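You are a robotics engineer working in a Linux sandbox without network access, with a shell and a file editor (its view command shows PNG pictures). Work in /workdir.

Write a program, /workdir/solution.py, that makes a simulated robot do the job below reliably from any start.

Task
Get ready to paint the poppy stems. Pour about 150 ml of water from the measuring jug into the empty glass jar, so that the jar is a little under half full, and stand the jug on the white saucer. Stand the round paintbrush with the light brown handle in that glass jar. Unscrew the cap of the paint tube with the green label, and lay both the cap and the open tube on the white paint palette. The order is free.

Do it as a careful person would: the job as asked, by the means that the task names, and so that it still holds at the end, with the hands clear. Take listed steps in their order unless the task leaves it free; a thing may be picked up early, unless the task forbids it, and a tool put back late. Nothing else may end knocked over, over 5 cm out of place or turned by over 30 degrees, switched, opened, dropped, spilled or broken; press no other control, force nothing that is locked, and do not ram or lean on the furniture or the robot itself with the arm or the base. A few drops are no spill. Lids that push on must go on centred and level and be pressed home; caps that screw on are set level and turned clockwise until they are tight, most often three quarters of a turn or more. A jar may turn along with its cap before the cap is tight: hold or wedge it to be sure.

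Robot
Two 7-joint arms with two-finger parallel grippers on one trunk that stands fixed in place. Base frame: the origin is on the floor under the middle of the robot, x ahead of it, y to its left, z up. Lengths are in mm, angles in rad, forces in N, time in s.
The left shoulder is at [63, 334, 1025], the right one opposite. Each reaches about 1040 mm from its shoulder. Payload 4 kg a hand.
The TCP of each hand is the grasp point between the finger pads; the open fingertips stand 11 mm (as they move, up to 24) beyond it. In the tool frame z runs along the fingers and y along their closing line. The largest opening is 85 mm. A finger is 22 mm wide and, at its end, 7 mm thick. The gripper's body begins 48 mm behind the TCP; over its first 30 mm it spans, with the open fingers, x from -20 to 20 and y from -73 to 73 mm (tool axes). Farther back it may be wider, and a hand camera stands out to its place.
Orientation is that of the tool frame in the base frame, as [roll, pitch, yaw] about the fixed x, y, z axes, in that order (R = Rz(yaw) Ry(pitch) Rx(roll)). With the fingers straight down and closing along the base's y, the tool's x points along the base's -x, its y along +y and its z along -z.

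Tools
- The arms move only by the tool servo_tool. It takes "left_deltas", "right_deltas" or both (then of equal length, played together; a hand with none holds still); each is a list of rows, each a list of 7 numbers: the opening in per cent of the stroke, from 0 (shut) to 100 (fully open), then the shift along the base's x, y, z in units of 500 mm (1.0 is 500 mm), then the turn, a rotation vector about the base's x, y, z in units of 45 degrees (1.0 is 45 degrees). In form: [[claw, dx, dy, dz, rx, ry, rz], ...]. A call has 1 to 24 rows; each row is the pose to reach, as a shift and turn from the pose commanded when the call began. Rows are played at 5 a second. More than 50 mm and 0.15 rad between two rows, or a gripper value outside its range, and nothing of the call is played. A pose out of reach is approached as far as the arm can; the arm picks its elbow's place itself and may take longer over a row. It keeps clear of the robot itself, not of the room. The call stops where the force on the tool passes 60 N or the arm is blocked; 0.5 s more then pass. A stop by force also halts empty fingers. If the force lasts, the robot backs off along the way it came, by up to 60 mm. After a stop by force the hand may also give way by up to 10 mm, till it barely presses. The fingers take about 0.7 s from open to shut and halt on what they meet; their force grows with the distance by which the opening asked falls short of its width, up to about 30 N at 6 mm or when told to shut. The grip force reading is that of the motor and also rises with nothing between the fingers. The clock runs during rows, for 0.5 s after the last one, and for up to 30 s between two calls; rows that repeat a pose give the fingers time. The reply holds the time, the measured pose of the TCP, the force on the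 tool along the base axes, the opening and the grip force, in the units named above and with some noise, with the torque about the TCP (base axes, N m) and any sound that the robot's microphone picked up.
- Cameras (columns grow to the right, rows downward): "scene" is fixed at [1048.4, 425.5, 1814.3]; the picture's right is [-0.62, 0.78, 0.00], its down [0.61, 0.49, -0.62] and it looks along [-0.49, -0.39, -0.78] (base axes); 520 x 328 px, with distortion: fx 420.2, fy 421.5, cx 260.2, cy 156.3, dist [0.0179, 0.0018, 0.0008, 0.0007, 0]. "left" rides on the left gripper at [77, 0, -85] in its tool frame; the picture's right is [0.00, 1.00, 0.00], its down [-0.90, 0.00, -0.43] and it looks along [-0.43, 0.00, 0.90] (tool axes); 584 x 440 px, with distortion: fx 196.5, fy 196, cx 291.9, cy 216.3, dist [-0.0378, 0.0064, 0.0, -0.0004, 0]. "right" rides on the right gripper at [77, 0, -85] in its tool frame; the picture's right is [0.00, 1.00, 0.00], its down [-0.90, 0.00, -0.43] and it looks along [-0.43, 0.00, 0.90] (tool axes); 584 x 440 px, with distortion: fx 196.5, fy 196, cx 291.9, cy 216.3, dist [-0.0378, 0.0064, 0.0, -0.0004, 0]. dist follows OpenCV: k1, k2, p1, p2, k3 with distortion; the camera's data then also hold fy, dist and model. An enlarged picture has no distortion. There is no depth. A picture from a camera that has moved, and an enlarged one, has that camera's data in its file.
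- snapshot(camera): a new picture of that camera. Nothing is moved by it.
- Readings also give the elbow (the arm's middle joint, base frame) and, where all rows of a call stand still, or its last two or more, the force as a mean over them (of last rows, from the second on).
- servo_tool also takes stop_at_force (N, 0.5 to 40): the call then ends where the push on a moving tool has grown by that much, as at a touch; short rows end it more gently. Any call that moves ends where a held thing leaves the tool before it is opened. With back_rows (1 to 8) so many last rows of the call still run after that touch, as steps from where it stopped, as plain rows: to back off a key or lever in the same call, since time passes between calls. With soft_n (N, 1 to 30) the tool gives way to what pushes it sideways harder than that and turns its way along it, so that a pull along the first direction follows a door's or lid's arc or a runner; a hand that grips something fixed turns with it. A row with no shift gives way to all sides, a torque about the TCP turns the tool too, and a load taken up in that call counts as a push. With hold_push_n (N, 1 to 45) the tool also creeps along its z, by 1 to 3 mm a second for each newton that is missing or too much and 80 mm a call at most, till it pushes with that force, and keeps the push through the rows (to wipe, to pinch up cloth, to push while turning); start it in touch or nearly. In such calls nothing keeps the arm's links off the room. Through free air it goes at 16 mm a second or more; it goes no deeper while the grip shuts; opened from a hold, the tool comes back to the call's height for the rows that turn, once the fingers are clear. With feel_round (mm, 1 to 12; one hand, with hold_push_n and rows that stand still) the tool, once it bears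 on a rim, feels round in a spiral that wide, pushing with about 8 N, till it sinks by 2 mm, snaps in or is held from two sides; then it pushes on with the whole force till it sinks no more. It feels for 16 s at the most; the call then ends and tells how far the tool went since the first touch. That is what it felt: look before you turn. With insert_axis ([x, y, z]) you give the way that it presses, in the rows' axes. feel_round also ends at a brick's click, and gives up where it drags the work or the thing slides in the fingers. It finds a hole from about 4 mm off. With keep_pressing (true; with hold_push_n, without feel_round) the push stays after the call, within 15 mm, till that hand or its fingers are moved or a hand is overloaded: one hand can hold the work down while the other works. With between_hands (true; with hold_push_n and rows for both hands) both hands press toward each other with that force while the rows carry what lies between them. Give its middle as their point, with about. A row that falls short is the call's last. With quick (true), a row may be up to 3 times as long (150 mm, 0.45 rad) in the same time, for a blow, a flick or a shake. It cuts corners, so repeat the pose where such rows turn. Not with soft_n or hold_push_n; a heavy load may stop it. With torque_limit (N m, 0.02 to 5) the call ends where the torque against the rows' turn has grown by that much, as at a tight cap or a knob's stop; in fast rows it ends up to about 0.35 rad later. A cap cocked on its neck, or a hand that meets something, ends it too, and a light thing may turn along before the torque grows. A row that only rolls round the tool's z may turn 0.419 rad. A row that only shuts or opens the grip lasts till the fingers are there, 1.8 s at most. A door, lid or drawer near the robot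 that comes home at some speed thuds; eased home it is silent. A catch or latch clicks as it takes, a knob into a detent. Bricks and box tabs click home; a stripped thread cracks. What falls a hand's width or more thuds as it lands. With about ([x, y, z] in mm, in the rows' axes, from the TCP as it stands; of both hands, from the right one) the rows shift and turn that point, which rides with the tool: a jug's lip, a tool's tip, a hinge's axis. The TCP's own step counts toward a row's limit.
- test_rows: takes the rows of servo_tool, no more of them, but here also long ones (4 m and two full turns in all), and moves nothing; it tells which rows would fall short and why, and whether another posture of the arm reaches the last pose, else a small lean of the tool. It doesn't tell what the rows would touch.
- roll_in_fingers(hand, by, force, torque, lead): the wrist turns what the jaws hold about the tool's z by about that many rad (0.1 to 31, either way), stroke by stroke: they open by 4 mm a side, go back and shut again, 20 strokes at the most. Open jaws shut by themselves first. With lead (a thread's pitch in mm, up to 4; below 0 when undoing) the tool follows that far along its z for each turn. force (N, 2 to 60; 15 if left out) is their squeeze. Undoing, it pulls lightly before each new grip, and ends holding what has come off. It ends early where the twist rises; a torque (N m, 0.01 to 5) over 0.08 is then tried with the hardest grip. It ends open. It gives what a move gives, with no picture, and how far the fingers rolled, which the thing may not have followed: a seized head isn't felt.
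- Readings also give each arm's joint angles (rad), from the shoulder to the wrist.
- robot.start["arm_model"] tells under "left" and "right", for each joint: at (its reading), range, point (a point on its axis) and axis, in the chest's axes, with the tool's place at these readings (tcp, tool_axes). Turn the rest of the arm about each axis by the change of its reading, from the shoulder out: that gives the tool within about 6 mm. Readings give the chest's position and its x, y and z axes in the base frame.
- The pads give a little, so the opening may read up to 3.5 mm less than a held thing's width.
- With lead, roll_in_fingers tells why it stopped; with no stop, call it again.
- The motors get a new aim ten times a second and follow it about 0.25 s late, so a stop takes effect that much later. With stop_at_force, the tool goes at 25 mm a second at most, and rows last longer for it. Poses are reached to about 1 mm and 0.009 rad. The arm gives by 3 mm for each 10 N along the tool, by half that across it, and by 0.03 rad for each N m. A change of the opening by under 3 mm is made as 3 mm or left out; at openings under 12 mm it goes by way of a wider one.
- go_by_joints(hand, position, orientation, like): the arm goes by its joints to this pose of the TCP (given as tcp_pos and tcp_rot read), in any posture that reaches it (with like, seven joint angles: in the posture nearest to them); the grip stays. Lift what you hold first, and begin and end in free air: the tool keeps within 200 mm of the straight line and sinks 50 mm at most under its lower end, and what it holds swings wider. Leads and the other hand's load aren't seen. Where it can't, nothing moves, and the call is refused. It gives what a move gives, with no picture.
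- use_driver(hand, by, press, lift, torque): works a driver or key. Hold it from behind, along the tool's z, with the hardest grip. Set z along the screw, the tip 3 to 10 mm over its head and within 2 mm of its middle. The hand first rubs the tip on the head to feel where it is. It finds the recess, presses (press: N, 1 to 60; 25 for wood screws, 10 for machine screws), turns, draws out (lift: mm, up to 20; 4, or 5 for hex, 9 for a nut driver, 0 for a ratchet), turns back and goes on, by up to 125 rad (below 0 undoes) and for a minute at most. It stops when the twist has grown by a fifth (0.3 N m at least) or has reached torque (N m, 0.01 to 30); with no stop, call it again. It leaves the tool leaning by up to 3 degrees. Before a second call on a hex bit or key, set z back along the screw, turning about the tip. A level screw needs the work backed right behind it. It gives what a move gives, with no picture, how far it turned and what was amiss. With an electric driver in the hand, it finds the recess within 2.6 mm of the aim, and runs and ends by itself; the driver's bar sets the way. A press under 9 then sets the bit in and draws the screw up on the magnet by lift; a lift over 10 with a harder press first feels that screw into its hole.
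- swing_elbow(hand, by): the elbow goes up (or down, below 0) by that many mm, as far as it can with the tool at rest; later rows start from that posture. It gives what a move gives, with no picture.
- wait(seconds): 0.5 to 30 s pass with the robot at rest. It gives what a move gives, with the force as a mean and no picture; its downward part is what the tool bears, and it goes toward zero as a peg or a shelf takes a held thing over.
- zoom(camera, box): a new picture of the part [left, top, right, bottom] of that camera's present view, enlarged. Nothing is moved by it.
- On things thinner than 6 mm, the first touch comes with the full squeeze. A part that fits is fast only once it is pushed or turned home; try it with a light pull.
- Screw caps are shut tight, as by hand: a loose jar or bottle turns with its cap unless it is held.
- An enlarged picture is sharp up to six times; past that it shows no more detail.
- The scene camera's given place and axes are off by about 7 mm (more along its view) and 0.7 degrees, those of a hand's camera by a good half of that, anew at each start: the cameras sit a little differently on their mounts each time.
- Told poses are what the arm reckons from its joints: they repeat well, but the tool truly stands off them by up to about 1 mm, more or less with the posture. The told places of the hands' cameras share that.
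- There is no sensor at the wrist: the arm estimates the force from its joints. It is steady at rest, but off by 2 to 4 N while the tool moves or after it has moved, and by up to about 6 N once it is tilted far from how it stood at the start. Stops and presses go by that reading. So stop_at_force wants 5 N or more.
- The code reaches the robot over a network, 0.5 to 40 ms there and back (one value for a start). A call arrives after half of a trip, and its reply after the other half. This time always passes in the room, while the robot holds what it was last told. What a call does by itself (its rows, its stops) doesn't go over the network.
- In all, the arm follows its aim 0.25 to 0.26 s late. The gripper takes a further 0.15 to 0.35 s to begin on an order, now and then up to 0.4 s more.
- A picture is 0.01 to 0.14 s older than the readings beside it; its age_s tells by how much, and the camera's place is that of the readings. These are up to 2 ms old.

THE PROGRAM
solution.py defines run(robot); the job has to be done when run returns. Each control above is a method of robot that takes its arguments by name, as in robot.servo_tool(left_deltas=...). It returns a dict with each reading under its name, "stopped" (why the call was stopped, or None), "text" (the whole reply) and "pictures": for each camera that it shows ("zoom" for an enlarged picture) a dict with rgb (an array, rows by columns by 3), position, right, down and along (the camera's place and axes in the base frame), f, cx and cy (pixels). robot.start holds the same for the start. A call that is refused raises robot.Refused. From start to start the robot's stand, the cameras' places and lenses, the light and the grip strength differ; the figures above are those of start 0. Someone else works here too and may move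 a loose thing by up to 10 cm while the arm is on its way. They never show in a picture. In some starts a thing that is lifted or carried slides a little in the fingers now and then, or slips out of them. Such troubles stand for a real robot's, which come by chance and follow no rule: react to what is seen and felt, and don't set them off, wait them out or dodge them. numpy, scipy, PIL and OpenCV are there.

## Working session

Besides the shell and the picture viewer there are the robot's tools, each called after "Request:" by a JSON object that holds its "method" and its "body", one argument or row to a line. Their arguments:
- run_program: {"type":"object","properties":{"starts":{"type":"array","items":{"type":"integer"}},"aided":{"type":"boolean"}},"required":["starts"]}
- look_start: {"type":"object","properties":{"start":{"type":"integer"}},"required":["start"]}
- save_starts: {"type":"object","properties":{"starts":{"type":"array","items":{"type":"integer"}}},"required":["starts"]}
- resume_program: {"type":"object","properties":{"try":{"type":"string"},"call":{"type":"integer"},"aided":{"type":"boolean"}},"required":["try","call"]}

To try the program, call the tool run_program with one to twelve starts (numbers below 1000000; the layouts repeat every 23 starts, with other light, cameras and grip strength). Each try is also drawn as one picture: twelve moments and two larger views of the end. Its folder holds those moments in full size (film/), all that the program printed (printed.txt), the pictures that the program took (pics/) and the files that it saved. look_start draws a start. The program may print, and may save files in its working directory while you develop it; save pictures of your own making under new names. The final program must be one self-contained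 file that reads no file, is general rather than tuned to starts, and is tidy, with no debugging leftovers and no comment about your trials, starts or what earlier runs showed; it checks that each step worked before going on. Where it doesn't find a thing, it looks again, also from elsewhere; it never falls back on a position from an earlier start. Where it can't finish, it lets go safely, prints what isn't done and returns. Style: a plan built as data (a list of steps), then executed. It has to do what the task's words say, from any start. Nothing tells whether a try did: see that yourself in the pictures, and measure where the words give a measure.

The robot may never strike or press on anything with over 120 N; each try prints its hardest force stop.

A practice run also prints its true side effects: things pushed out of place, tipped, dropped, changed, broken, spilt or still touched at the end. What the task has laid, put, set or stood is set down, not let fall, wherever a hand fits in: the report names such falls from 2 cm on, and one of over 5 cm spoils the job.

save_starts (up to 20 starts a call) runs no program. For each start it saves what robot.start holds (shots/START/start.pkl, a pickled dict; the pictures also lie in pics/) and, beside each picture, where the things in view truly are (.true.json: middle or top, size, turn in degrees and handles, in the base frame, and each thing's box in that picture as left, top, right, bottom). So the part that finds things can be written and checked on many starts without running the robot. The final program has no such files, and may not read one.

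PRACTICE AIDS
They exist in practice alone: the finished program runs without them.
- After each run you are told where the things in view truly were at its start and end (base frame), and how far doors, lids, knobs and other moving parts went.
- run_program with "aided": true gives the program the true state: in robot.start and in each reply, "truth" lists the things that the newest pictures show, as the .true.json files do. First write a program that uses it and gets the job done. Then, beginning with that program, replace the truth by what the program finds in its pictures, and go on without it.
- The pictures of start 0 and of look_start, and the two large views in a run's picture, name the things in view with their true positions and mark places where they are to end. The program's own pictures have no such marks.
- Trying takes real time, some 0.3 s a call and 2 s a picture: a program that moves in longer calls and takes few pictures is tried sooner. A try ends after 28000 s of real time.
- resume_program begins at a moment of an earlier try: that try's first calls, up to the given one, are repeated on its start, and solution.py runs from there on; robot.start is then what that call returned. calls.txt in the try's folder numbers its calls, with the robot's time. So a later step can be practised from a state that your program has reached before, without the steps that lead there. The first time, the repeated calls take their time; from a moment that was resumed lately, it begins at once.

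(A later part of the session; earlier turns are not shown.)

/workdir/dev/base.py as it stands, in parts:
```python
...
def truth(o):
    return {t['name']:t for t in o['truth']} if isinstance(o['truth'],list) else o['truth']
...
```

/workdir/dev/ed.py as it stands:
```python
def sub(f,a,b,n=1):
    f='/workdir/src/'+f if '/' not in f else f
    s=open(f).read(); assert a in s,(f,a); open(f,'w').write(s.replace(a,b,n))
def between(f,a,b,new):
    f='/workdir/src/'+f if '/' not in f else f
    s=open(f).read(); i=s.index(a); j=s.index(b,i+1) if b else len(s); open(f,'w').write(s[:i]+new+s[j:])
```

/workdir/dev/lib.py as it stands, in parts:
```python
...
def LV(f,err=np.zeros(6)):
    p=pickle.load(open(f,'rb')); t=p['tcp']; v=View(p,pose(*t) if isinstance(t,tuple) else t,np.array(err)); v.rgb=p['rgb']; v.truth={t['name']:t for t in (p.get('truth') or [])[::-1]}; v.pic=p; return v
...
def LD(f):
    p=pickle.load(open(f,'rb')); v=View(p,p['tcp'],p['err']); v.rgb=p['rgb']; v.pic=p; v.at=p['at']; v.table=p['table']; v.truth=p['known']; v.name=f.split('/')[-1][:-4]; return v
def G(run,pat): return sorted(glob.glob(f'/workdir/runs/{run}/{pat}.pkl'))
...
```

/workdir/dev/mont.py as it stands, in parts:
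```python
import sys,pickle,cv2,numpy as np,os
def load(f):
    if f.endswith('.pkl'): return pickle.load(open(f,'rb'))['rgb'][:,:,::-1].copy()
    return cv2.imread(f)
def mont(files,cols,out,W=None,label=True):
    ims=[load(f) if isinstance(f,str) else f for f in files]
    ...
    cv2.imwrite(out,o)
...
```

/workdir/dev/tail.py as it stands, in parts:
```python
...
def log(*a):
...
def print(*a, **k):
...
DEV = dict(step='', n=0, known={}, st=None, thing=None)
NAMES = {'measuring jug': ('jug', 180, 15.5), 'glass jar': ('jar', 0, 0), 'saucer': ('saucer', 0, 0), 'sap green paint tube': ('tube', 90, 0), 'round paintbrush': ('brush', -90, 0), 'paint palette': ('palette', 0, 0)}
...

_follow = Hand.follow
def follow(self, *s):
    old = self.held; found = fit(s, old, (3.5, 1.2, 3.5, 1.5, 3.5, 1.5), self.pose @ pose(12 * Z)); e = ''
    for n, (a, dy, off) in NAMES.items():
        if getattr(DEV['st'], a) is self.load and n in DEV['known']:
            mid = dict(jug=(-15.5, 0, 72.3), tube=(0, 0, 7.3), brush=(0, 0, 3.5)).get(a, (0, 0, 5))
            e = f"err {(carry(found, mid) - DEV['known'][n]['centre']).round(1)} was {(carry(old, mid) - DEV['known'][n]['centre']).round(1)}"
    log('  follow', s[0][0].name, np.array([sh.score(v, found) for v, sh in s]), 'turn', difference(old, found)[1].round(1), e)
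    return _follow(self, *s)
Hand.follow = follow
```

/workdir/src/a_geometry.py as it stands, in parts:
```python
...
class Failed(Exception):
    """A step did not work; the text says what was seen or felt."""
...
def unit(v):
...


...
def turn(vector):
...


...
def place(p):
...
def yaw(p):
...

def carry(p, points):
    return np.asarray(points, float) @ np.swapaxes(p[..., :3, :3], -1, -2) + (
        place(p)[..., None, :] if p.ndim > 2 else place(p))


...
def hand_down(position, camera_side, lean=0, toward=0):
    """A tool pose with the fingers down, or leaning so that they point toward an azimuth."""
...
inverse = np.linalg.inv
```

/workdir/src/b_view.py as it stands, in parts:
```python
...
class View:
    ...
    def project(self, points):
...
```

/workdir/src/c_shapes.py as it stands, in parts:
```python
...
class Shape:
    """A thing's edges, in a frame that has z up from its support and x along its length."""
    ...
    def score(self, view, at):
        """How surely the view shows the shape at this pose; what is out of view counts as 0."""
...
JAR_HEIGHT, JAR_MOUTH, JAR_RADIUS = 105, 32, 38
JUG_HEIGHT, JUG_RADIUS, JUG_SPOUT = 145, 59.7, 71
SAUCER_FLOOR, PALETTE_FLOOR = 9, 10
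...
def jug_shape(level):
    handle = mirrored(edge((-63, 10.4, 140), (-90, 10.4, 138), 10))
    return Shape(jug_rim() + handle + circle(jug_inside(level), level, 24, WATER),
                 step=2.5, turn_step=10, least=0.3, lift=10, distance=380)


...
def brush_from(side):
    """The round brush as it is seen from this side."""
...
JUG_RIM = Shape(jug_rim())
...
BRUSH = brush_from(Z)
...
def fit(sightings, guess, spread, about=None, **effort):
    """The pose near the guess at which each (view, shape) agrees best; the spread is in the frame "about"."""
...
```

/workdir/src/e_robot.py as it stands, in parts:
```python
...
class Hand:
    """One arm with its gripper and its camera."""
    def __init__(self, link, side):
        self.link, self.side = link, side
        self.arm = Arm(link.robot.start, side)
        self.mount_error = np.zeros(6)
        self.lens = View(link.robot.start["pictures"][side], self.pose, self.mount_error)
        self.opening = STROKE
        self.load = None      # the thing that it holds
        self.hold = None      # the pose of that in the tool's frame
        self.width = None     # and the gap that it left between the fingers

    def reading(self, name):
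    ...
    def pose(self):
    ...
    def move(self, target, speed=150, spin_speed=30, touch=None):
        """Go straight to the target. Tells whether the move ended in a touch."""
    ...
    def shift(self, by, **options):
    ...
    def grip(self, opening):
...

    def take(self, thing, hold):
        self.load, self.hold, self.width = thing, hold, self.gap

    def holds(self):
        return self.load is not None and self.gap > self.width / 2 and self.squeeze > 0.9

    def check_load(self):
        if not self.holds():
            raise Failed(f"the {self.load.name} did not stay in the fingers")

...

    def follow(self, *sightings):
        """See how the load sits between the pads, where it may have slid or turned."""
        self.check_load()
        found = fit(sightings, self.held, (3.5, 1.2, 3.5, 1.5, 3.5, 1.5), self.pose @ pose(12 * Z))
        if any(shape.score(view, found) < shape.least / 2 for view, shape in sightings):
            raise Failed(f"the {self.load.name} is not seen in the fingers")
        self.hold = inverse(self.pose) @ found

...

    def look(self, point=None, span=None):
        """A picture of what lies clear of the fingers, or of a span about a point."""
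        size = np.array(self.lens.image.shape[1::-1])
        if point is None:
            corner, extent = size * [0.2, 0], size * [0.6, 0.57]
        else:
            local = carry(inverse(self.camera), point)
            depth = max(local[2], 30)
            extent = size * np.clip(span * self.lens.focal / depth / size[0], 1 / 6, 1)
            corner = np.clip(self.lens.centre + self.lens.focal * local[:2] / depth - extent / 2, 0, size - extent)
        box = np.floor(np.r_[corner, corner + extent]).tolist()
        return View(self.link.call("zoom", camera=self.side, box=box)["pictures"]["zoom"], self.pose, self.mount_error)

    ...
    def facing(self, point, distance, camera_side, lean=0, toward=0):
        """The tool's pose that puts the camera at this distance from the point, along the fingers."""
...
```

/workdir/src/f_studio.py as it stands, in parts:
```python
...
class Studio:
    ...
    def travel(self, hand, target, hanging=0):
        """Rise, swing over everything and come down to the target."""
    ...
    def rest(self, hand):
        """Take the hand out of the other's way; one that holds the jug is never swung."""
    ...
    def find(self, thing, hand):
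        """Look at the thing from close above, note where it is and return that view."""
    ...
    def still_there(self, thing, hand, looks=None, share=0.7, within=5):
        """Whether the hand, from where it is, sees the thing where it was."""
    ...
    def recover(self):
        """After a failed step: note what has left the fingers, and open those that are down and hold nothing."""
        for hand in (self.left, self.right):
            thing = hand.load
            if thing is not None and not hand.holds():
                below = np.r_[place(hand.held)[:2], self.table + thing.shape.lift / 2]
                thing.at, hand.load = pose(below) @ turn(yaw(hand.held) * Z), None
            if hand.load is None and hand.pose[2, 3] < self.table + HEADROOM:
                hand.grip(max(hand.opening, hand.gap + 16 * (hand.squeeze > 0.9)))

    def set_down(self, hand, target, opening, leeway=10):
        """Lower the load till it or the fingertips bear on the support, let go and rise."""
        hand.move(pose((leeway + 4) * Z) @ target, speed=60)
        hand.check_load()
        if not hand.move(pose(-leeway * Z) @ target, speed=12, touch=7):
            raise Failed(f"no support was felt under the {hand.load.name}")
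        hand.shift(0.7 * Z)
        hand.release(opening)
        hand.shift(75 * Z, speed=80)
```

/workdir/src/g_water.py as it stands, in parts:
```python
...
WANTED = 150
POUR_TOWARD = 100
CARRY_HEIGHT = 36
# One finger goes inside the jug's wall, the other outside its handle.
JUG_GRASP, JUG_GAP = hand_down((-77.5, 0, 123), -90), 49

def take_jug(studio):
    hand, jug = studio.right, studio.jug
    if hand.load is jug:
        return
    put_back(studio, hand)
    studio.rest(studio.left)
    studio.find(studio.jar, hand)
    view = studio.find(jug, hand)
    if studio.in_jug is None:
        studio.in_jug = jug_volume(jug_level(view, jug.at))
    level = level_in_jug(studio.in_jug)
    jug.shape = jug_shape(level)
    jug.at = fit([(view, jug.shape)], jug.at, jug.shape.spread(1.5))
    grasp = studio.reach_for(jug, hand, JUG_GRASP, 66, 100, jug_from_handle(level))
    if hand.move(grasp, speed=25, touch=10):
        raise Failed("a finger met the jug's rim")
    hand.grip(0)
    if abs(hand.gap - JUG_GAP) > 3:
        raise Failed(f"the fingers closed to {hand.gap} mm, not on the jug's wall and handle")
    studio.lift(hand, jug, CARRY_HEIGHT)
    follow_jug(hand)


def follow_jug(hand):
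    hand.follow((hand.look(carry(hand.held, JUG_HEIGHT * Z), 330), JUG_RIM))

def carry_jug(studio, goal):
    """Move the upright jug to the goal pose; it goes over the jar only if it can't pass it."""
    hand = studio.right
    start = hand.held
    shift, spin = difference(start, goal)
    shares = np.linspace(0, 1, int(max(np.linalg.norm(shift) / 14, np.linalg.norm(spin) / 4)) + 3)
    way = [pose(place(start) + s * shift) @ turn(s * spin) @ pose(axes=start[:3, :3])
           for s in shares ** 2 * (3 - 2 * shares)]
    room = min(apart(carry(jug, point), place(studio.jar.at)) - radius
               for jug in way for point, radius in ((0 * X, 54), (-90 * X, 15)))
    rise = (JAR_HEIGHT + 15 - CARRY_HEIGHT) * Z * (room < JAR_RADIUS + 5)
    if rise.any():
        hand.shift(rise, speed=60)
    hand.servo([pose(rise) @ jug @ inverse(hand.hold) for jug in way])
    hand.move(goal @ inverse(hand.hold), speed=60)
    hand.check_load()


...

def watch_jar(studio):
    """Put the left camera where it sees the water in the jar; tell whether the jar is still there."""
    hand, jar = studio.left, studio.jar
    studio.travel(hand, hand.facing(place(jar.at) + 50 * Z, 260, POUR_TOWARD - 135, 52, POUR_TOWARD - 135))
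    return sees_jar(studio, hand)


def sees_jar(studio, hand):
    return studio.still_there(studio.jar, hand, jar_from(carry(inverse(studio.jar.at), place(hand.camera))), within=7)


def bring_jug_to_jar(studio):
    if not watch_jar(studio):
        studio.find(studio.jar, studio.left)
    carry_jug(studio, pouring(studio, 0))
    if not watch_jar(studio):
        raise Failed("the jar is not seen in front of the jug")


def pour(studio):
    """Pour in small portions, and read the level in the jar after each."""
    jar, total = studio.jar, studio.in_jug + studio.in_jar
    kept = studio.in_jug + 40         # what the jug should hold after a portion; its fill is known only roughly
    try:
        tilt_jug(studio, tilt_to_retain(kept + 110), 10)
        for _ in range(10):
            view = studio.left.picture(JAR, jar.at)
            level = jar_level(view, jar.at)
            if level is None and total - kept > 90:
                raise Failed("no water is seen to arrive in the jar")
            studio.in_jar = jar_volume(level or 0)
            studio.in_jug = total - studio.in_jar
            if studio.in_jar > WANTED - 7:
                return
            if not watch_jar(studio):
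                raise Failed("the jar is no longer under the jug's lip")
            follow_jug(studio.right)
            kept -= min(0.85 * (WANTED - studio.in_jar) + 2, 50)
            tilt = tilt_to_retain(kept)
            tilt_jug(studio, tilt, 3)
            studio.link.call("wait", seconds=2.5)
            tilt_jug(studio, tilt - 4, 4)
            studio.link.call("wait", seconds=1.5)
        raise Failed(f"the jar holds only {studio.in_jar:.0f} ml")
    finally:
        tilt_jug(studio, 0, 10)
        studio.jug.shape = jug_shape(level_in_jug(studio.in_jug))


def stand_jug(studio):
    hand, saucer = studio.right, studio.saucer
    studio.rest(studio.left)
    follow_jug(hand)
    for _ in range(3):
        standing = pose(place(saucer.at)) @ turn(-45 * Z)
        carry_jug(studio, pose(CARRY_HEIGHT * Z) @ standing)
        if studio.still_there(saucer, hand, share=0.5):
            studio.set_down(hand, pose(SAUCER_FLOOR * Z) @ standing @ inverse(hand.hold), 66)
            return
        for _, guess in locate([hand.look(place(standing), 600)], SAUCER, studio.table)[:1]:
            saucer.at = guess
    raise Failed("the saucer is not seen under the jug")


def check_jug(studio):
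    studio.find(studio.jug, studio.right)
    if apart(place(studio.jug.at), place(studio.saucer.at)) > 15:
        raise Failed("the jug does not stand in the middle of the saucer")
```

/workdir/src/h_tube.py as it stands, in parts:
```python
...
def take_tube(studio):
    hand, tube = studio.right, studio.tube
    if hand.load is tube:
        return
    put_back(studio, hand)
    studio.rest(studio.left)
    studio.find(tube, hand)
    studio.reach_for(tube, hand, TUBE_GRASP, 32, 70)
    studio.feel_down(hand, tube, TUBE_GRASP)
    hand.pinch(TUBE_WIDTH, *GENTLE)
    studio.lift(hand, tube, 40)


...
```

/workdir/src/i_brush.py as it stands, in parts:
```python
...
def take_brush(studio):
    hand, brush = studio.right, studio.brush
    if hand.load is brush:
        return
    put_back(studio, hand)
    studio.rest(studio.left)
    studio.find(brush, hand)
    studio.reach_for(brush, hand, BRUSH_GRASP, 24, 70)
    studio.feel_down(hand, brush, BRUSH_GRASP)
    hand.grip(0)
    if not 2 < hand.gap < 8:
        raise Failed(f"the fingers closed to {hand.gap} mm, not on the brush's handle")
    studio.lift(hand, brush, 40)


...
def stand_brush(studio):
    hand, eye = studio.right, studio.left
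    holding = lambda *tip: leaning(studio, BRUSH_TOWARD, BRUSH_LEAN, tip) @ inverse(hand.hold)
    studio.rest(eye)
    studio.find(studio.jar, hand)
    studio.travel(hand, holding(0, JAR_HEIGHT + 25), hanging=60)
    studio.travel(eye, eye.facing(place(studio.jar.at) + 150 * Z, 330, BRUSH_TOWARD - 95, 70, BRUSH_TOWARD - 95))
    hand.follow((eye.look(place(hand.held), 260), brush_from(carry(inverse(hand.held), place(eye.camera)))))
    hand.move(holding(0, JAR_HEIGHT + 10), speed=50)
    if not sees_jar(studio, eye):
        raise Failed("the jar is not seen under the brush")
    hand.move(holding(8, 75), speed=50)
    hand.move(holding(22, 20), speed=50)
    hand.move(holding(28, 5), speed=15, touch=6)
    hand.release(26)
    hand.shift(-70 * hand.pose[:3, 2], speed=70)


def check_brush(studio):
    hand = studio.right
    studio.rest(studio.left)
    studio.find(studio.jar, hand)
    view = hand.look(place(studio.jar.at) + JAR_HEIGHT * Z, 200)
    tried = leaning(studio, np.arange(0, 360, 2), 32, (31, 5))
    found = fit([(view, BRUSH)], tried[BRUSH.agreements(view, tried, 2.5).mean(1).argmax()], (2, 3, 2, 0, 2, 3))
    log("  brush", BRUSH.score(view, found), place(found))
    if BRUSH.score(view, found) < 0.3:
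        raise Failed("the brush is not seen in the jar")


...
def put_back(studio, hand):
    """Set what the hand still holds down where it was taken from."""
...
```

```bash
cd /workdir && grep -h -o "stopped in row [0-9]* ([a-z]* hand): [^;]*" -r runs/*/log.txt runs/*/printed.txt | sed 's/row [0-9]*//' | cut -c1-110 | sort | uniq -c | sort -rn | head; cat > dev/t8.py <<'E'
exec(open('/workdir/dev/lib.py').read())
ims=[]
for f in G('035_start30','00[5-9]*'):
    v=LD(f); t=v.truth['measuring jug']; J=pose([*t['centre'][:2],750])@turn([0,0,t['yaw']+180])@pose([15.5,0,0])
    print(v.name, carry(inverse(J),place(v.camera)))
for f in G('035_start30','015*')+G('035_start30','016*')+G('035_start30','047*')+G('035_start30','048*')+G('035_start30','049*'):
    v=LD(f); print(v.name, place(v.camera))
E
python3 dev/t8.py; ls runs/004_start3 runs/005_start3 runs/006_start3 | head -80
```

```text
     15 stopped in  (right hand): the force on the tool changed by as much as was asked
      8 stopped in  (right hand): the held thing left the tool
      8 stopped in  (left hand): the force on the tool changed by as much as was asked
      1 stopped in  (right hand): the arm was blocked (upper arm on something outside)
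005_look_round_r [  -8.  -170.9  424.1]
006_look_round_r [252.6 -91.2 385.2]
007_look_round_r [ 54.1  10.2 425.4]
008_look_round_r [171.7  46.5 399.2]
009_look_round_r [ 262.4 -109.9  425.1]
015_bring_jug_to_jar_l [421.8  -92.29 960.45]
016_bring_jug_to_jar_l [422.   -92.49 960.75]
047_stand_brush_r [ 595.43 -216.8  1116.48]
048_stand_brush_l [ 335.69  -33.39 1014.05]
049_stand_brush_l [ 335.49  -33.39 1013.95]
runs/004_start3:
calls.txt
film
film.png
l1.pkl
l_pal.pkl
pics
printed.txt
r1.pkl
r2.pkl
r_brush.pkl
r_jar.pkl
r_jug.pkl
r_jug2.pkl
r_tube.pkl
s_jar.pkl
s_jug.pkl
solution.py

runs/005_start3:
a.pkl
a_0.pkl
a_1.pkl
b.pkl
b_0.pkl
b_1.pkl
c.pkl
c_0.pkl
c_1.pkl
calls.txt
film
film.png
pics
printed.txt
solution.py

runs/006_start3:
a.pkl
a_0.pkl
a_1.pkl
b.pkl
b2.pkl
b_0.pkl
b_1.pkl
c.pkl
c_0.pkl
c_1.pkl
c_2.pkl
calls.txt
d.pkl
e.pkl
e_0.pkl
e_1.pkl
f.pkl
f_0.pkl
f_1.pkl
film
film.png
g.pkl
g_0.pkl
g_1.pkl
pics
printed.txt
solution.py
```

View /workdir/runs/035_start30/film.png

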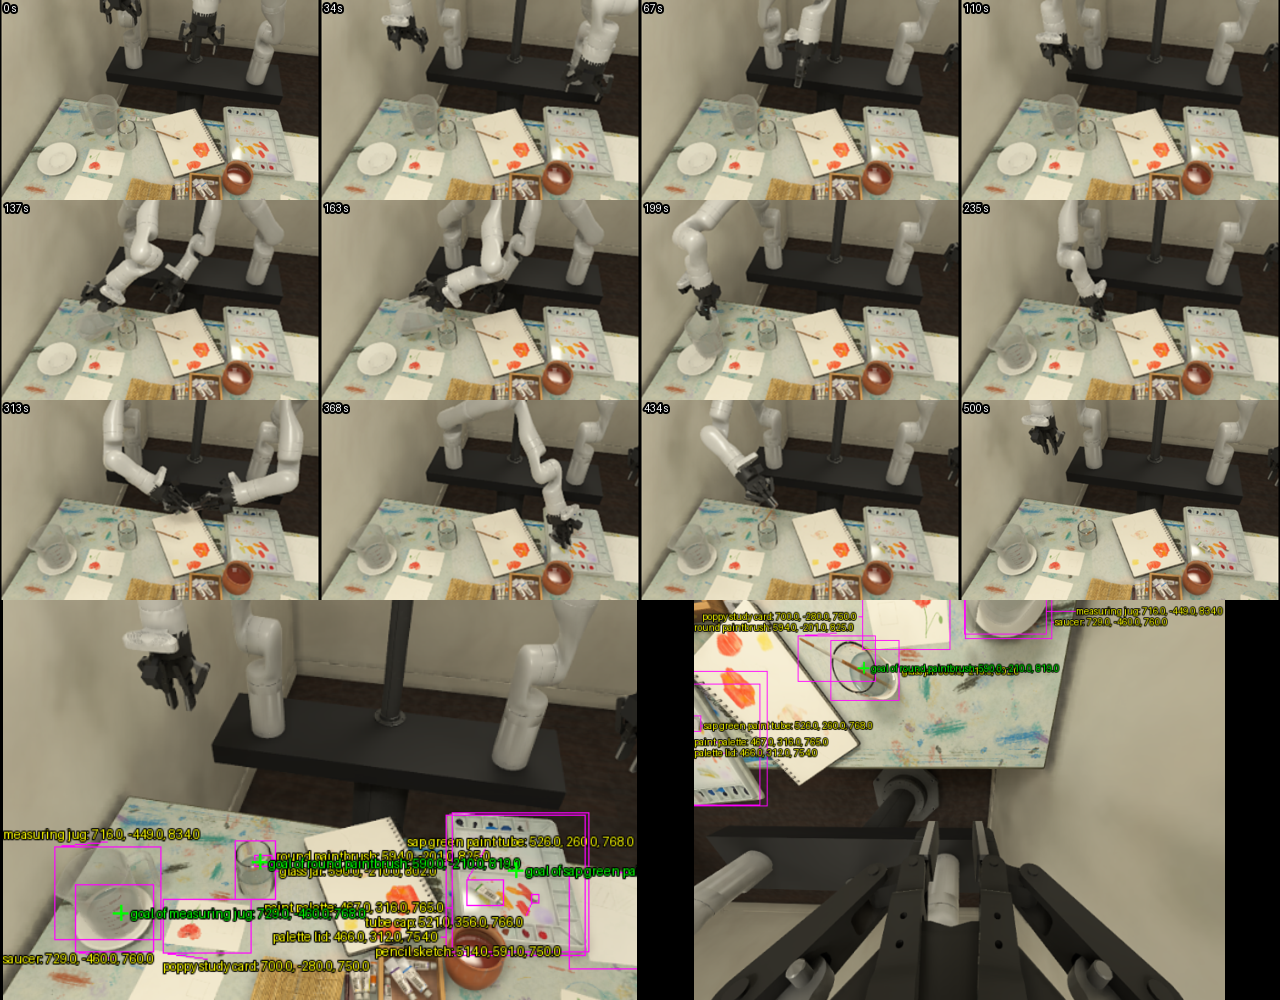

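```bash
cd /workdir && cat > dev/t8.py <<'E'
exec(open('/workdir/dev/lib.py').read())
ims=[]
J=pose([580,-280,750])@turn([0,0,90])
for f in ['runs/004_start3/s_jug.pkl','runs/004_start3/r_jug2.pkl']+sorted(glob.glob('runs/00[56]_start3/*.pkl')):
    try: v=LV(f)
    except Exception as e: print(f,e); continue
    c=carry(inverse(J),place(v.camera)); p=v.project(carry(J,[-80,0,100]))
    print(f,c,p,v.focal)
E
python3 dev/t8.py; grep -l "held thing left" -r runs/*/log.txt runs/*/printed.txt
```

```text
runs/004_start3/s_jug.pkl 'tcp'
runs/004_start3/r_jug2.pkl 'tcp'
runs/005_start3/a.pkl 'tcp'
runs/005_start3/a_0.pkl 'tcp'
runs/005_start3/a_1.pkl 'tcp'
runs/005_start3/b.pkl 'tcp'
runs/005_start3/b_0.pkl 'tcp'
runs/005_start3/b_1.pkl 'tcp'
runs/005_start3/c.pkl 'tcp'
runs/005_start3/c_0.pkl 'tcp'
runs/005_start3/c_1.pkl 'tcp'
runs/006_start3/a.pkl 'tcp'
runs/006_start3/a_0.pkl 'tcp'
runs/006_start3/a_1.pkl 'tcp'
runs/006_start3/b.pkl 'tcp'
runs/006_start3/b2.pkl 'tcp'
runs/006_start3/b_0.pkl 'tcp'
runs/006_start3/b_1.pkl 'tcp'
runs/006_start3/c.pkl 'tcp'
runs/006_start3/c_0.pkl 'tcp'
runs/006_start3/c_1.pkl 'tcp'
runs/006_start3/c_2.pkl 'tcp'
runs/006_start3/d.pkl 'tcp'
runs/006_start3/e.pkl 'tcp'
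runs/006_start3/e_0.pkl 'tcp'
runs/006_start3/e_1.pkl 'tcp'
runs/006_start3/f.pkl 'tcp'
runs/006_start3/f_0.pkl 'tcp'
runs/006_start3/f_1.pkl 'tcp'
runs/006_start3/g.pkl 'tcp'
runs/006_start3/g_0.pkl 'tcp'
runs/006_start3/g_1.pkl 'tcp'
runs/011_start3/log.txt
runs/014_start3/log.txt
runs/018_start11/log.txt
runs/018_start11/printed.txt
runs/019_start11/printed.txt
runs/020_start11/printed.txt
```

```bash
cd /workdir && grep -n -B6 -A3 "held thing left" runs/011_start3/log.txt | cut -c1-220 | head -40; python3 - <<'E'
exec(open('/workdir/dev/ed.py').read())
# geometry
sub('a_geometry.py','''def carry(p, points):''','''def levelled(p, height):
    """The pose brought to this height, with its z axis upright."""
    return pose(np.r_[place(p)[:2], height]) @ turn(yaw(p) * Z)


def carry(p, points):''')
sub('c_shapes.py','''step=2.5, turn_step=10, least=0.3, lift=10, distance=380)''','''step=2.5, turn_step=10, least=0.3, distance=380)''')
between('e_robot.py','''    def holds(self):''','''    def check_load''','''    def holds(self):
        return self.load is not None and self.gap > max(self.width - 5, self.width / 2) and self.squeeze > 0.9

''')
between('e_robot.py','''    def follow(self''','''    def look(''','''    def follow(self, *sightings, play=1):
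        """See how the load sits between the pads: it may have slid or turned on them, and given by some play."""
        self.check_load()
        spread = 3.5, 1.2 * play, 3.5, 1.5 * play, 3.5, 1.5 * play
        found = fit(sightings, self.held, spread, self.pose @ pose(12 * Z))
        if any(shape.score(view, found) < shape.least / 2 for view, shape in sightings):
            raise Failed(f"the {self.load.name} is not seen in the fingers")
        self.hold = inverse(self.pose) @ found

    def release(self, opening, support):
        """Let go of the load, which stands on something at this height."""
        self.load.at, self.load = levelled(self.held, support), None
        self.grip(opening)

''')
sub('f_studio.py','''                below = np.r_[place(hand.held)[:2], self.table + thing.shape.lift / 2]
                thing.at, hand.load = pose(below) @ turn(yaw(hand.held) * Z), None
''','''                thing.at, hand.load = levelled(hand.held, self.table + thing.shape.lift / 2), None
''')
between('f_studio.py','''    def set_down(''',None,'''    def set_down(self, hand, target, support, opening):
        """Lower the load till it or the fingertips bear on the support, let go and rise."""
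        hand.move(pose(20 * Z) @ target, speed=60, touch=7)
        hand.check_load()
        if not hand.move(pose(-10 * Z) @ target, speed=12, touch=7):
            raise Failed(f"no support was felt under the {hand.load.name}")
        hand.shift(0.7 * Z)
        hand.release(opening, support)
        hand.shift(80 * Z, speed=80)
''')
E
grep -n "set_down\|release(" src/*
```

```text
1-jump left 14.6 None [0.17, 0.27, -0.02, 1.36, 0.01, 1.51, -2.28] [0.19, 0.27, 0.01, 1.36, -0.0, 1.51, -2.27] [171.9, 314.1, 1429.7] [-0.4, 0.1, 0.4]
2-jump right 23.6 None [0.44, 0.3, 0.2, 1.33, -0.06, 1.52, -0.24] [0.48, 0.3, 0.25, 1.33, -0.07, 1.51, -0.23] [174.0, -277.0, 1425.9] [-0.6, 0.2, -0.4]
3-jump right 25.7 None [-0.04, 0.55, 0.02, 1.31, -0.01, 1.29, 0.06] [-0.04, 0.55, 0.02, 1.3, -0.01, 1.29, 0.06] [279.9, -344.1, 1383.2] [0.5, -0.1, 0.2]
4-IN shut 31.6 measuring jug [-1.0, -62.0, 54.0] -90.0 0 z 823.0 gap 49.0 22.0
5-IN lift 33.3 measuring jug [-1.0, -61.0, 56.0] -90.0 1 z 849.0 gap 48.3 21.8
6:STOPPED stopped in row 8 (right hand): the held thing left the tool; the commanded pose is now the measured one
7-IN at 36.1 measuring jug [-2.0, -45.0, 88.0] -84.0 2 z 824.0 gap 5.1 20.4
8-IN 50 42.6 measuring jug [-2.0, -45.0, 89.0] -87.0 48 z 886.0 gap 5.1 21.0
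9-IN 63 52.5 measuring jug [-2.0, -60.0, 77.0] -87.0 48 z 907.0 gap 6.1 21.5
src/e_robot.py:201:    def release(self, opening, support):
src/f_studio.py:138:    def set_down(self, hand, target, support, opening):
src/f_studio.py:145:        hand.release(opening, support)
src/g_water.py:148:            studio.set_down(hand, pose(SAUCER_FLOOR * Z) @ standing @ inverse(hand.hold), 66)
src/h_tube.py:68:    studio.set_down(hand, target, opening)
src/i_brush.py:44:    hand.release(26)
src/i_brush.py:73:    hand.release(hand.gap + 16)
```

```bash
cd /workdir && python3 - <<'E'
exec(open('/workdir/dev/ed.py').read())
sub('e_robot.py','''        self.width = None     # and the gap that it left between the fingers
''','''        self.width = None     # the gap that it left between the fingers
        self.secure = False   # and whether it is known to sit well
''')
between('e_robot.py','''    def take(self''','''    def holds(''','''    def take(self, thing, hold):
        self.load, self.hold, self.width, self.secure = thing, hold, self.gap, True

    def has(self, thing):
        return self.load is thing and self.secure

''')
between('e_robot.py','''    def follow(self''','''    def release(''','''    def follow(self, *sightings, play=1, slides=(0,)):
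        """See how the load sits between the pads: it may have slid or turned on them, and given by some play."""
        self.check_load()
        score = lambda p: np.mean([shape.score(view, p) for view, shape in sightings])
        spread = 3.5, 1.2 * play, 3.5, 1.5 * play, 3.5, 1.5 * play
        down = np.cross(self.pose[:3, 1], unit(np.cross(self.pose[:3, 1], Z)))
        found = max((fit(sightings, pose(slide * down) @ self.held, spread, self.pose @ pose(12 * Z))
                     for slide in slides), key=score)
        if any(shape.score(view, found) < shape.least / 2 for view, shape in sightings):
            self.secure = False
            raise Failed(f"the {self.load.name} is not seen in the fingers")
        if score(found) > score(self.held) + 0.06:
            self.hold = inverse(self.pose) @ found

''')
sub('f_studio.py','''hand.move(pose(20 * Z) @ target, speed=60, touch=7)''','''hand.move(pose(14 * Z) @ target, speed=60)''')
sub('g_water.py','JUG_GRASP, JUG_GAP = hand_down((-77.5, 0, 123), -90), 49','JUG_GRASP, JUG_GAP = hand_down((-77.5, 0, 112), -90), 49')
sub('g_water.py','''    if hand.load is jug:
        return''','''    if hand.has(jug):
        return''')
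sub('g_water.py','''JUG_GRASP, 66, 100, jug''','''JUG_GRASP, 66, 110, jug''')
between('g_water.py','''    follow_jug(hand)


def follow_jug''','''def carry_jug''','''    follow_jug(studio, hand)


def follow_jug(studio, *eyes):
    """See with these hands' cameras how the jug hangs in the fingers."""
    hand = studio.right
    rim = carry(hand.held, JUG_HEIGHT * Z)
    hand.follow(*((eye.look(rim, 260), JUG_RIM) for eye in eyes), slides=(0, 12, 24, 36))
    if place(inverse(hand.hold))[2] > JUG_HEIGHT - 14:
        hand.secure = False
        raise Failed("the jug has slid down in the fingers")


''')
between('g_water.py','''def watch_jar''','''def sees_jar''','''def watch_jar(studio, height=50, distance=260):
    """Put the left camera where it sees the jar from the side; tell whether the jar is still there."""
    hand = studio.left
    studio.travel(hand, hand.facing(place(studio.jar.at) + height * Z, distance, WATCH_TOWARD, 52, WATCH_TOWARD))
    return sees_jar(studio, hand)


''')
sub('g_water.py','POUR_TOWARD = 100\n','POUR_TOWARD, WATCH_TOWARD = 100, -35\n')
sub('g_water.py','''        raise Failed("the jar is not seen in front of the jug")
''','''        raise Failed("the jar is not seen in front of the jug")
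    follow_jug(studio, studio.right, studio.left)
''')
sub('g_water.py','''            follow_jug(studio.right)
            kept -= min(0.85 *''','''            follow_jug(studio, studio.right, studio.left)
            kept -= min(0.8 *''')
between('g_water.py','''def stand_jug''','''def check_jug''','''def stand_jug(studio):
    hand, saucer = studio.right, studio.saucer
    studio.rest(studio.left)
    follow_jug(studio, hand)
    standing = pose(place(saucer.at)) @ turn(-45 * Z)
    carry_jug(studio, pose(CARRY_HEIGHT * Z) @ standing)
    follow_jug(studio, hand)
    if not studio.still_there(saucer, hand, share=0.5):
        put_back(studio, hand)
        studio.find(saucer, hand)
        raise Failed("the saucer was not under the jug")
    studio.set_down(hand, pose(SAUCER_FLOOR * Z) @ standing @ inverse(hand.hold), studio.table + SAUCER_FLOOR, 66)


''')
sub('h_tube.py','''    if hand.load is tube:''','''    if hand.has(tube):''')
sub('h_tube.py','''studio.set_down(hand, target, opening)''','''studio.set_down(hand, target, studio.table + PALETTE_FLOOR, opening)''')
sub('i_brush.py','''    if hand.load is brush:''','''    if hand.has(brush):''')
between('i_brush.py','''    studio.travel(eye, eye.facing''','''    hand.move(holding(8, 75)''','''    watch_jar(studio, 150, 330)
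    side = carry(inverse(hand.held), place(eye.camera))
    hand.follow((eye.look(place(hand.held), 260), brush_from(side)), play=0, slides=(0, 10))
    hand.move(holding(0, JAR_HEIGHT + 10), speed=50)
    if not sees_jar(studio, eye):
        raise Failed("the jar is not seen under the brush")
''')
sub('i_brush.py','hand.release(26)','hand.release(26, studio.table)')
sub('i_brush.py','hand.release(hand.gap + 16)','hand.release(hand.gap + 16, thing.at[2, 3])')
sub('i_brush.py','''    log("  brush", BRUSH.score(view, found), place(found))\n''','')
between('/workdir/dev/tail.py','_follow = Hand.follow',None,'''_follow = Hand.follow
def follow(self, *s, **k):
    old = self.held; e = ''
    try: _follow(self, *s, **k)
    finally:
        found = self.held if self.load else old
        for n, (a, dy, off) in NAMES.items():
            if getattr(DEV['st'], a) is self.load and n in DEV['known']:
                mid = dict(jug=(-15.5, 0, 72.3), tube=(0, 0, 7.3), brush=(0, 0, 3.5)).get(a, (0, 0, 5))
                e = f"err {(carry(found, mid) - DEV['known'][n]['centre']).round(1)} was {(carry(old, mid) - DEV['known'][n]['centre']).round(1)} tilt {np.degrees(np.arccos(min(1, found[2, 2]))):.1f}/{DEV['known'][n]['tilt']}"
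        log('  follow', s[0][0].name, np.array([sh.score(v, found) for v, sh in s]), np.array([sh.score(v, old) for v, sh in s]), 'tcp', place(inverse(self.hold)).round(), e)
Hand.follow = follow
_score = Shape.score
def score(self, view, at):
    r = _score(self, view, at)
    if DEV['step'] == 'check_brush' and self is BRUSH: log('  brush', r, place(at))
    return r
Shape.score = score
''')
E
bash dev/mk.sh
```

```text
1390 solution.py
```

Request:
{"method": "run_program", "body": {
  "starts": [3,30,24,31],
  "aided": true
}}

```text
start 3: the program ran to its end; ended at 667 s after 302 calls; force stops 0; side effects: none; picture: runs/036_start3/film.png
truly, at the start (base frame, mm): measuring jug middle [580.0, -295.0, 822.0], turned -90.0 degrees; glass jar middle [640.0, -160.0, 802.0], turned -90.0 degrees; saucer middle [780.0, -410.0, 760.0], turned -90.0 degrees; round paintbrush middle [578.0, -26.0, 769.0], turned 168.0 degrees; sap green paint tube middle [511.0, -143.0, 757.0], turned 1.0 degrees; paint palette middle [517.0, 366.0, 765.0], turned -84.0 degrees; poppy page middle [589.0, 69.0, 765.0], turned to -0.0 degrees (shut 0.0, open 160.0); sketchbook middle [583.0, 80.0, 761.0], turned -61.0 degrees; tube cap middle [510.0, -104.0, 759.0], turned 1.0 degrees; palette lid middle [516.0, 362.0, 754.0], turned -84.0 degrees
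truly, at the end (base frame, mm): measuring jug middle [691.0, -362.0, 822.0], turned -23.0 degrees; glass jar middle [640.0, -160.0, 802.0], turned -90.0 degrees; saucer middle [790.0, -415.0, 760.0], turned -91.0 degrees; round paintbrush middle [644.0, -151.0, 825.0], turned -34.0 degrees; sap green paint tube middle [576.0, 304.0, 768.0], turned -37.0 degrees; paint palette middle [517.0, 366.0, 765.0], turned -84.0 degrees; palette lid middle [516.0, 362.0, 754.0], turned -84.0 degrees; tube cap middle [573.0, 404.0, 766.0], turned 90.0 degrees; pencil sketch middle [564.0, 641.0, 750.0], its own corners [[447.0, 780.0, 751.0], [472.0, 484.0, 750.0], [681.0, 502.0, 750.0], [656.0, 798.0, 750.0]], 100% lying open
truly, parts that move: poppy page turns from 0 (shut) to 160 (open) degrees: -0 at the start, -0 to -0 on the way, -0 at the end; bamboo slats turns from 62 (shut) to 0 (open) degrees: 62.3 at the start, 62.3 to 62.3 on the way, 62.3 at the end; bamboo slats turns from 115 (shut) to 0 (open) degrees: 115.5 at the start, 115.5 to 115.5 on the way, 115.5 at the end; bamboo slats turns from 62 (shut) to 0 (open) degrees: 62.3 at the start, 62.3 to 62.3 on the way, 62.3 at the end; bamboo slats turns from 30 (shut) to 0 (open) degrees: -0 at the start, -0 to -0 on the way, -0 at the end; bamboo slats turns from 30 (shut) to 0 (open) degrees: 2.3 at the start, 2.3 to 2.3 on the way, 2.3 at the end; bamboo slats turns from 115 (shut) to 0 (open) degrees: 115.5 at the start, 115.5 to 115.5 on the way, 115.5 at the end; bamboo slats turns from 30 (shut) to 0 (open) degrees: 0 at the start, 0 to 0 on the way, 0 at the end
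bring_jug_to_jar: the measuring jug is not seen in the fingers
bring_jug_to_jar: the measuring jug is not seen in the fingers
take_jug: the jug has slid down in the fingers
take_jug: the fingers closed to 5.4 mm, not on the jug's wall and handle
take_jug: the fingers closed to 6.1 mm, not on the jug's wall and handle
stand_jug: the saucer was not under the jug
stand_jug: the saucer was not under the jug
take_jug: the right arm can't reach [ 751. -389.  974.]
Not done: 150 ml of water are in the jar; the jug stands on the saucer

start 30: the program ran to its end; ended at 610 s after 268 calls; force stops 0; side effects: none; picture: runs/036_start30/film.png
truly, at the start (base frame, mm): measuring jug middle [530.0, -345.0, 822.0], turned -90.0 degrees; glass jar middle [590.0, -210.0, 802.0], turned -90.0 degrees; saucer middle [730.0, -460.0, 760.0], turned -90.0 degrees; round paintbrush middle [528.0, -76.0, 769.0], turned 168.0 degrees; sap green paint tube middle [461.0, -193.0, 757.0], turned 1.0 degrees; paint palette middle [467.0, 316.0, 765.0], turned -84.0 degrees; poppy page middle [539.0, 19.0, 765.0], turned to -0.0 degrees (shut 0.0, open 160.0); sketchbook middle [533.0, 30.0, 761.0], turned -61.0 degrees
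truly, at the end (base frame, mm): measuring jug middle [666.0, -421.0, 823.0], turned -104.0 degrees; glass jar middle [590.0, -210.0, 802.0], turned -90.0 degrees; saucer middle [770.0, -481.0, 760.0], turned -106.0 degrees; round paintbrush middle [594.0, -201.0, 825.0], turned -34.0 degrees; sap green paint tube middle [526.0, 260.0, 768.0], turned -36.0 degrees; paint palette middle [466.0, 315.0, 765.0], turned -85.0 degrees; tube cap middle [521.0, 353.0, 766.0], turned 89.0 degrees; palette lid middle [466.0, 312.0, 754.0], turned -84.0 degrees; pencil sketch middle [514.0, 591.0, 750.0], its own corners [[397.0, 730.0, 751.0], [422.0, 434.0, 750.0], [631.0, 452.0, 750.0], [606.0, 748.0, 750.0]], 100% lying open
truly, parts that move: poppy page turns from 0 (shut) to 160 (open) degrees: -0 at the start, -0 to -0 on the way, -0 at the end; bamboo slats turns from 62 (shut) to 0 (open) degrees: 62.3 at the start, 62.3 to 62.3 on the way, 62.3 at the end; bamboo slats turns from 30 (shut) to 0 (open) degrees: 2.3 at the start, 2.3 to 2.3 on the way, 2.3 at the end; bamboo slats turns from 115 (shut) to 0 (open) degrees: 115.5 at the start, 115.5 to 115.5 on the way, 115.5 at the end; bamboo slats turns from 30 (shut) to 0 (open) degrees: -0 at the start, -0 to -0 on the way, -0 at the end; bamboo slats turns from 30 (shut) to 0 (open) degrees: 0 at the start, 0 to 0 on the way, 0 at the end; bamboo slats turns from 115 (shut) to 0 (open) degrees: 115.5 at the start, 115.5 to 115.5 on the way, 115.5 at the end; bamboo slats turns from 34 (shut) to 0 (open) degrees: 33.7 at the start, 33.7 to 33.7 on the way, 33.7 at the end
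bring_jug_to_jar: the measuring jug is not seen in the fingers
bring_jug_to_jar: stopped in row 8 (right hand): the held thing left the tool
bring_jug_to_jar: the measuring jug is not seen in the fingers
take_jug: the fingers closed to 5.2 mm, not on the jug's wall and handle
take_jug: the fingers closed to 4.4 mm, not on the jug's wall and handle
take_jug: the fingers closed to 4.0 mm, not on the jug's wall and handle
take_jug: the fingers closed to 5.2 mm, not on the jug's wall and handle
take_jug: the right arm can't reach [ 745. -425.  974.]
Not done: 150 ml of water are in the jar; the jug stands on the saucer

start 24: the program ran to its end; ended at 646 s after 298 calls; force stops 0; side effects: none; picture: runs/036_start24/film.png
truly, at the start (base frame, mm): measuring jug middle [530.0, -345.0, 822.0], turned -90.0 degrees; glass jar middle [590.0, -210.0, 802.0], turned -90.0 degrees; saucer middle [730.0, -460.0, 760.0], turned -90.0 degrees; round paintbrush middle [528.0, -76.0, 769.0], turned 168.0 degrees; sap green paint tube middle [461.0, -193.0, 757.0], turned 1.0 degrees; paint palette middle [467.0, 316.0, 765.0], turned -84.0 degrees; poppy page middle [539.0, 19.0, 765.0], turned to -0.0 degrees (shut 0.0, open 160.0); sketchbook middle [533.0, 30.0, 761.0], turned -61.0 degrees; tube cap middle [460.0, -154.0, 759.0], turned 1.0 degrees
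truly, at the end (base frame, mm): measuring jug middle [610.0, -442.0, 822.0], turned -89.0 degrees; glass jar middle [590.0, -210.0, 802.0], turned -90.0 degrees; saucer middle [731.0, -461.0, 760.0], turned -89.0 degrees; round paintbrush middle [593.0, -201.0, 825.0], turned -36.0 degrees; sap green paint tube middle [527.0, 256.0, 768.0], turned -37.0 degrees; paint palette middle [467.0, 317.0, 765.0], turned -84.0 degrees; tube cap middle [521.0, 354.0, 766.0], turned 91.0 degrees; palette lid middle [466.0, 312.0, 754.0], turned -84.0 degrees; pencil sketch middle [514.0, 591.0, 750.0], its own corners [[397.0, 730.0, 751.0], [422.0, 434.0, 750.0], [631.0, 452.0, 750.0], [606.0, 748.0, 750.0]], 100% lying open; poppy study card middle [700.0, -280.0, 750.0], turned -86.0 degrees
truly, parts that move: poppy page turns from 0 (shut) to 160 (open) degrees: -0 at the start, -0 to -0 on the way, -0 at the end; brass hook turns from 0 (shut) to 80 (open) degrees: 80 at the start, 80 to 80 on the way, 80 at the end; bamboo slats turns from 62 (shut) to 0 (open) degrees: 62.3 at the start, 62.3 to 62.3 on the way, 62.3 at the end; bamboo slats turns from 115 (shut) to 0 (open) degrees: 115.5 at the start, 115.5 to 115.5 on the way, 115.5 at the end; bamboo slats turns from 30 (shut) to 0 (open) degrees: 2.3 at the start, 2.3 to 2.3 on the way, 2.3 at the end; bamboo slats turns from 30 (shut) to 0 (open) degrees: -0 at the start, -0 to -0 on the way, -0 at the end; bamboo slats turns from 30 (shut) to 0 (open) degrees: 0 at the start, 0 to 0 on the way, 0 at the end; bamboo slats turns from 115 (shut) to 0 (open) degrees: 115.5 at the start, 115.5 to 115.5 on the way, 115.5 at the end
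bring_jug_to_jar: the measuring jug is not seen in the fingers
bring_jug_to_jar: the measuring jug is not seen in the fingers
take_jug: the jug has slid down in the fingers
bring_jug_to_jar: the measuring jug is not seen in the fingers
stand_jug: the jug has slid down in the fingers
take_jug: the fingers closed to 5.2 mm, not on the jug's wall and handle
take_jug: the fingers closed to 3.5 mm, not on the jug's wall and handle
take_jug: the fingers closed to 5.2 mm, not on the jug's wall and handle
Not done: 150 ml of water are in the jar; the jug stands on the saucer

start 31: the program ran to its end; ended at 712 s after 336 calls; force stops 0; side effects: none; picture: runs/036_start31/film.png
truly, at the start (base frame, mm): measuring jug middle [530.0, -295.0, 822.0], turned -90.0 degrees; glass jar middle [590.0, -160.0, 802.0], turned -90.0 degrees; saucer middle [730.0, -410.0, 760.0], turned -90.0 degrees; round paintbrush middle [528.0, -26.0, 769.0], turned 168.0 degrees; sap green paint tube middle [461.0, -143.0, 757.0], turned 1.0 degrees; paint palette middle [467.0, 366.0, 765.0], turned -84.0 degrees; tube cap middle [460.0, -104.0, 759.0], turned 1.0 degrees; poppy page middle [539.0, 69.0, 765.0], turned to -0.0 degrees (shut 0.0, open 160.0); sketchbook middle [533.0, 80.0, 761.0], turned -61.0 degrees
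truly, at the end (base frame, mm): measuring jug middle [604.0, -431.0, 822.0], turned -99.0 degrees; glass jar middle [590.0, -160.0, 802.0], turned -90.0 degrees; saucer middle [734.0, -413.0, 760.0], turned -91.0 degrees; round paintbrush middle [594.0, -151.0, 825.0], turned -33.0 degrees; sap green paint tube middle [527.0, 307.0, 768.0], turned -35.0 degrees; paint palette middle [467.0, 366.0, 765.0], turned -84.0 degrees; tube cap middle [520.0, 402.0, 766.0], turned 90.0 degrees; palette lid middle [466.0, 362.0, 754.0], turned -84.0 degrees; pencil sketch middle [514.0, 641.0, 750.0], its own corners [[397.0, 780.0, 751.0], [422.0, 484.0, 750.0], [631.0, 502.0, 750.0], [606.0, 798.0, 750.0]], 100% lying open; terracotta water pot middle [695.0, 280.0, 795.0], turned -90.0 degrees
truly, parts that move: poppy page turns from 0 (shut) to 160 (open) degrees: -0 at the start, -0 to -0 on the way, -0 at the end; brass hook turns from 0 (shut) to 80 (open) degrees: 80 at the start, 80 to 80 on the way, 80 at the end; bamboo slats turns from 62 (shut) to 0 (open) degrees: 62.3 at the start, 62.3 to 62.3 on the way, 62.3 at the end; bamboo slats turns from 115 (shut) to 0 (open) degrees: 115.5 at the start, 115.5 to 115.5 on the way, 115.5 at the end; bamboo slats turns from 30 (shut) to 0 (open) degrees: 2.3 at the start, 2.3 to 2.3 on the way, 2.3 at the end; bamboo slats turns from 30 (shut) to 0 (open) degrees: -0 at the start, -0 to -0 on the way, -0 at the end; bamboo slats turns from 115 (shut) to 0 (open) degrees: 115.5 at the start, 115.5 to 115.5 on the way, 115.5 at the end; bamboo slats turns from 30 (shut) to 0 (open) degrees: 0 at the start, 0 to 0 on the way, 0 at the end
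bring_jug_to_jar: the measuring jug is not seen in the fingers
bring_jug_to_jar: the measuring jug is not seen in the fingers
bring_jug_to_jar: the jug has slid down in the fingers
bring_jug_to_jar: the measuring jug is not seen in the fingers
stand_jug: the jug has slid down in the fingers
stand_jug: the jug has slid down in the fingers
stand_jug: the jug has slid down in the fingers
take_jug: the jug has slid down in the fingers
take_tube: stopped in row 5 (right hand): the held thing left the tool
Not done: 150 ml of water are in the jar; the jug stands on the saucer
```

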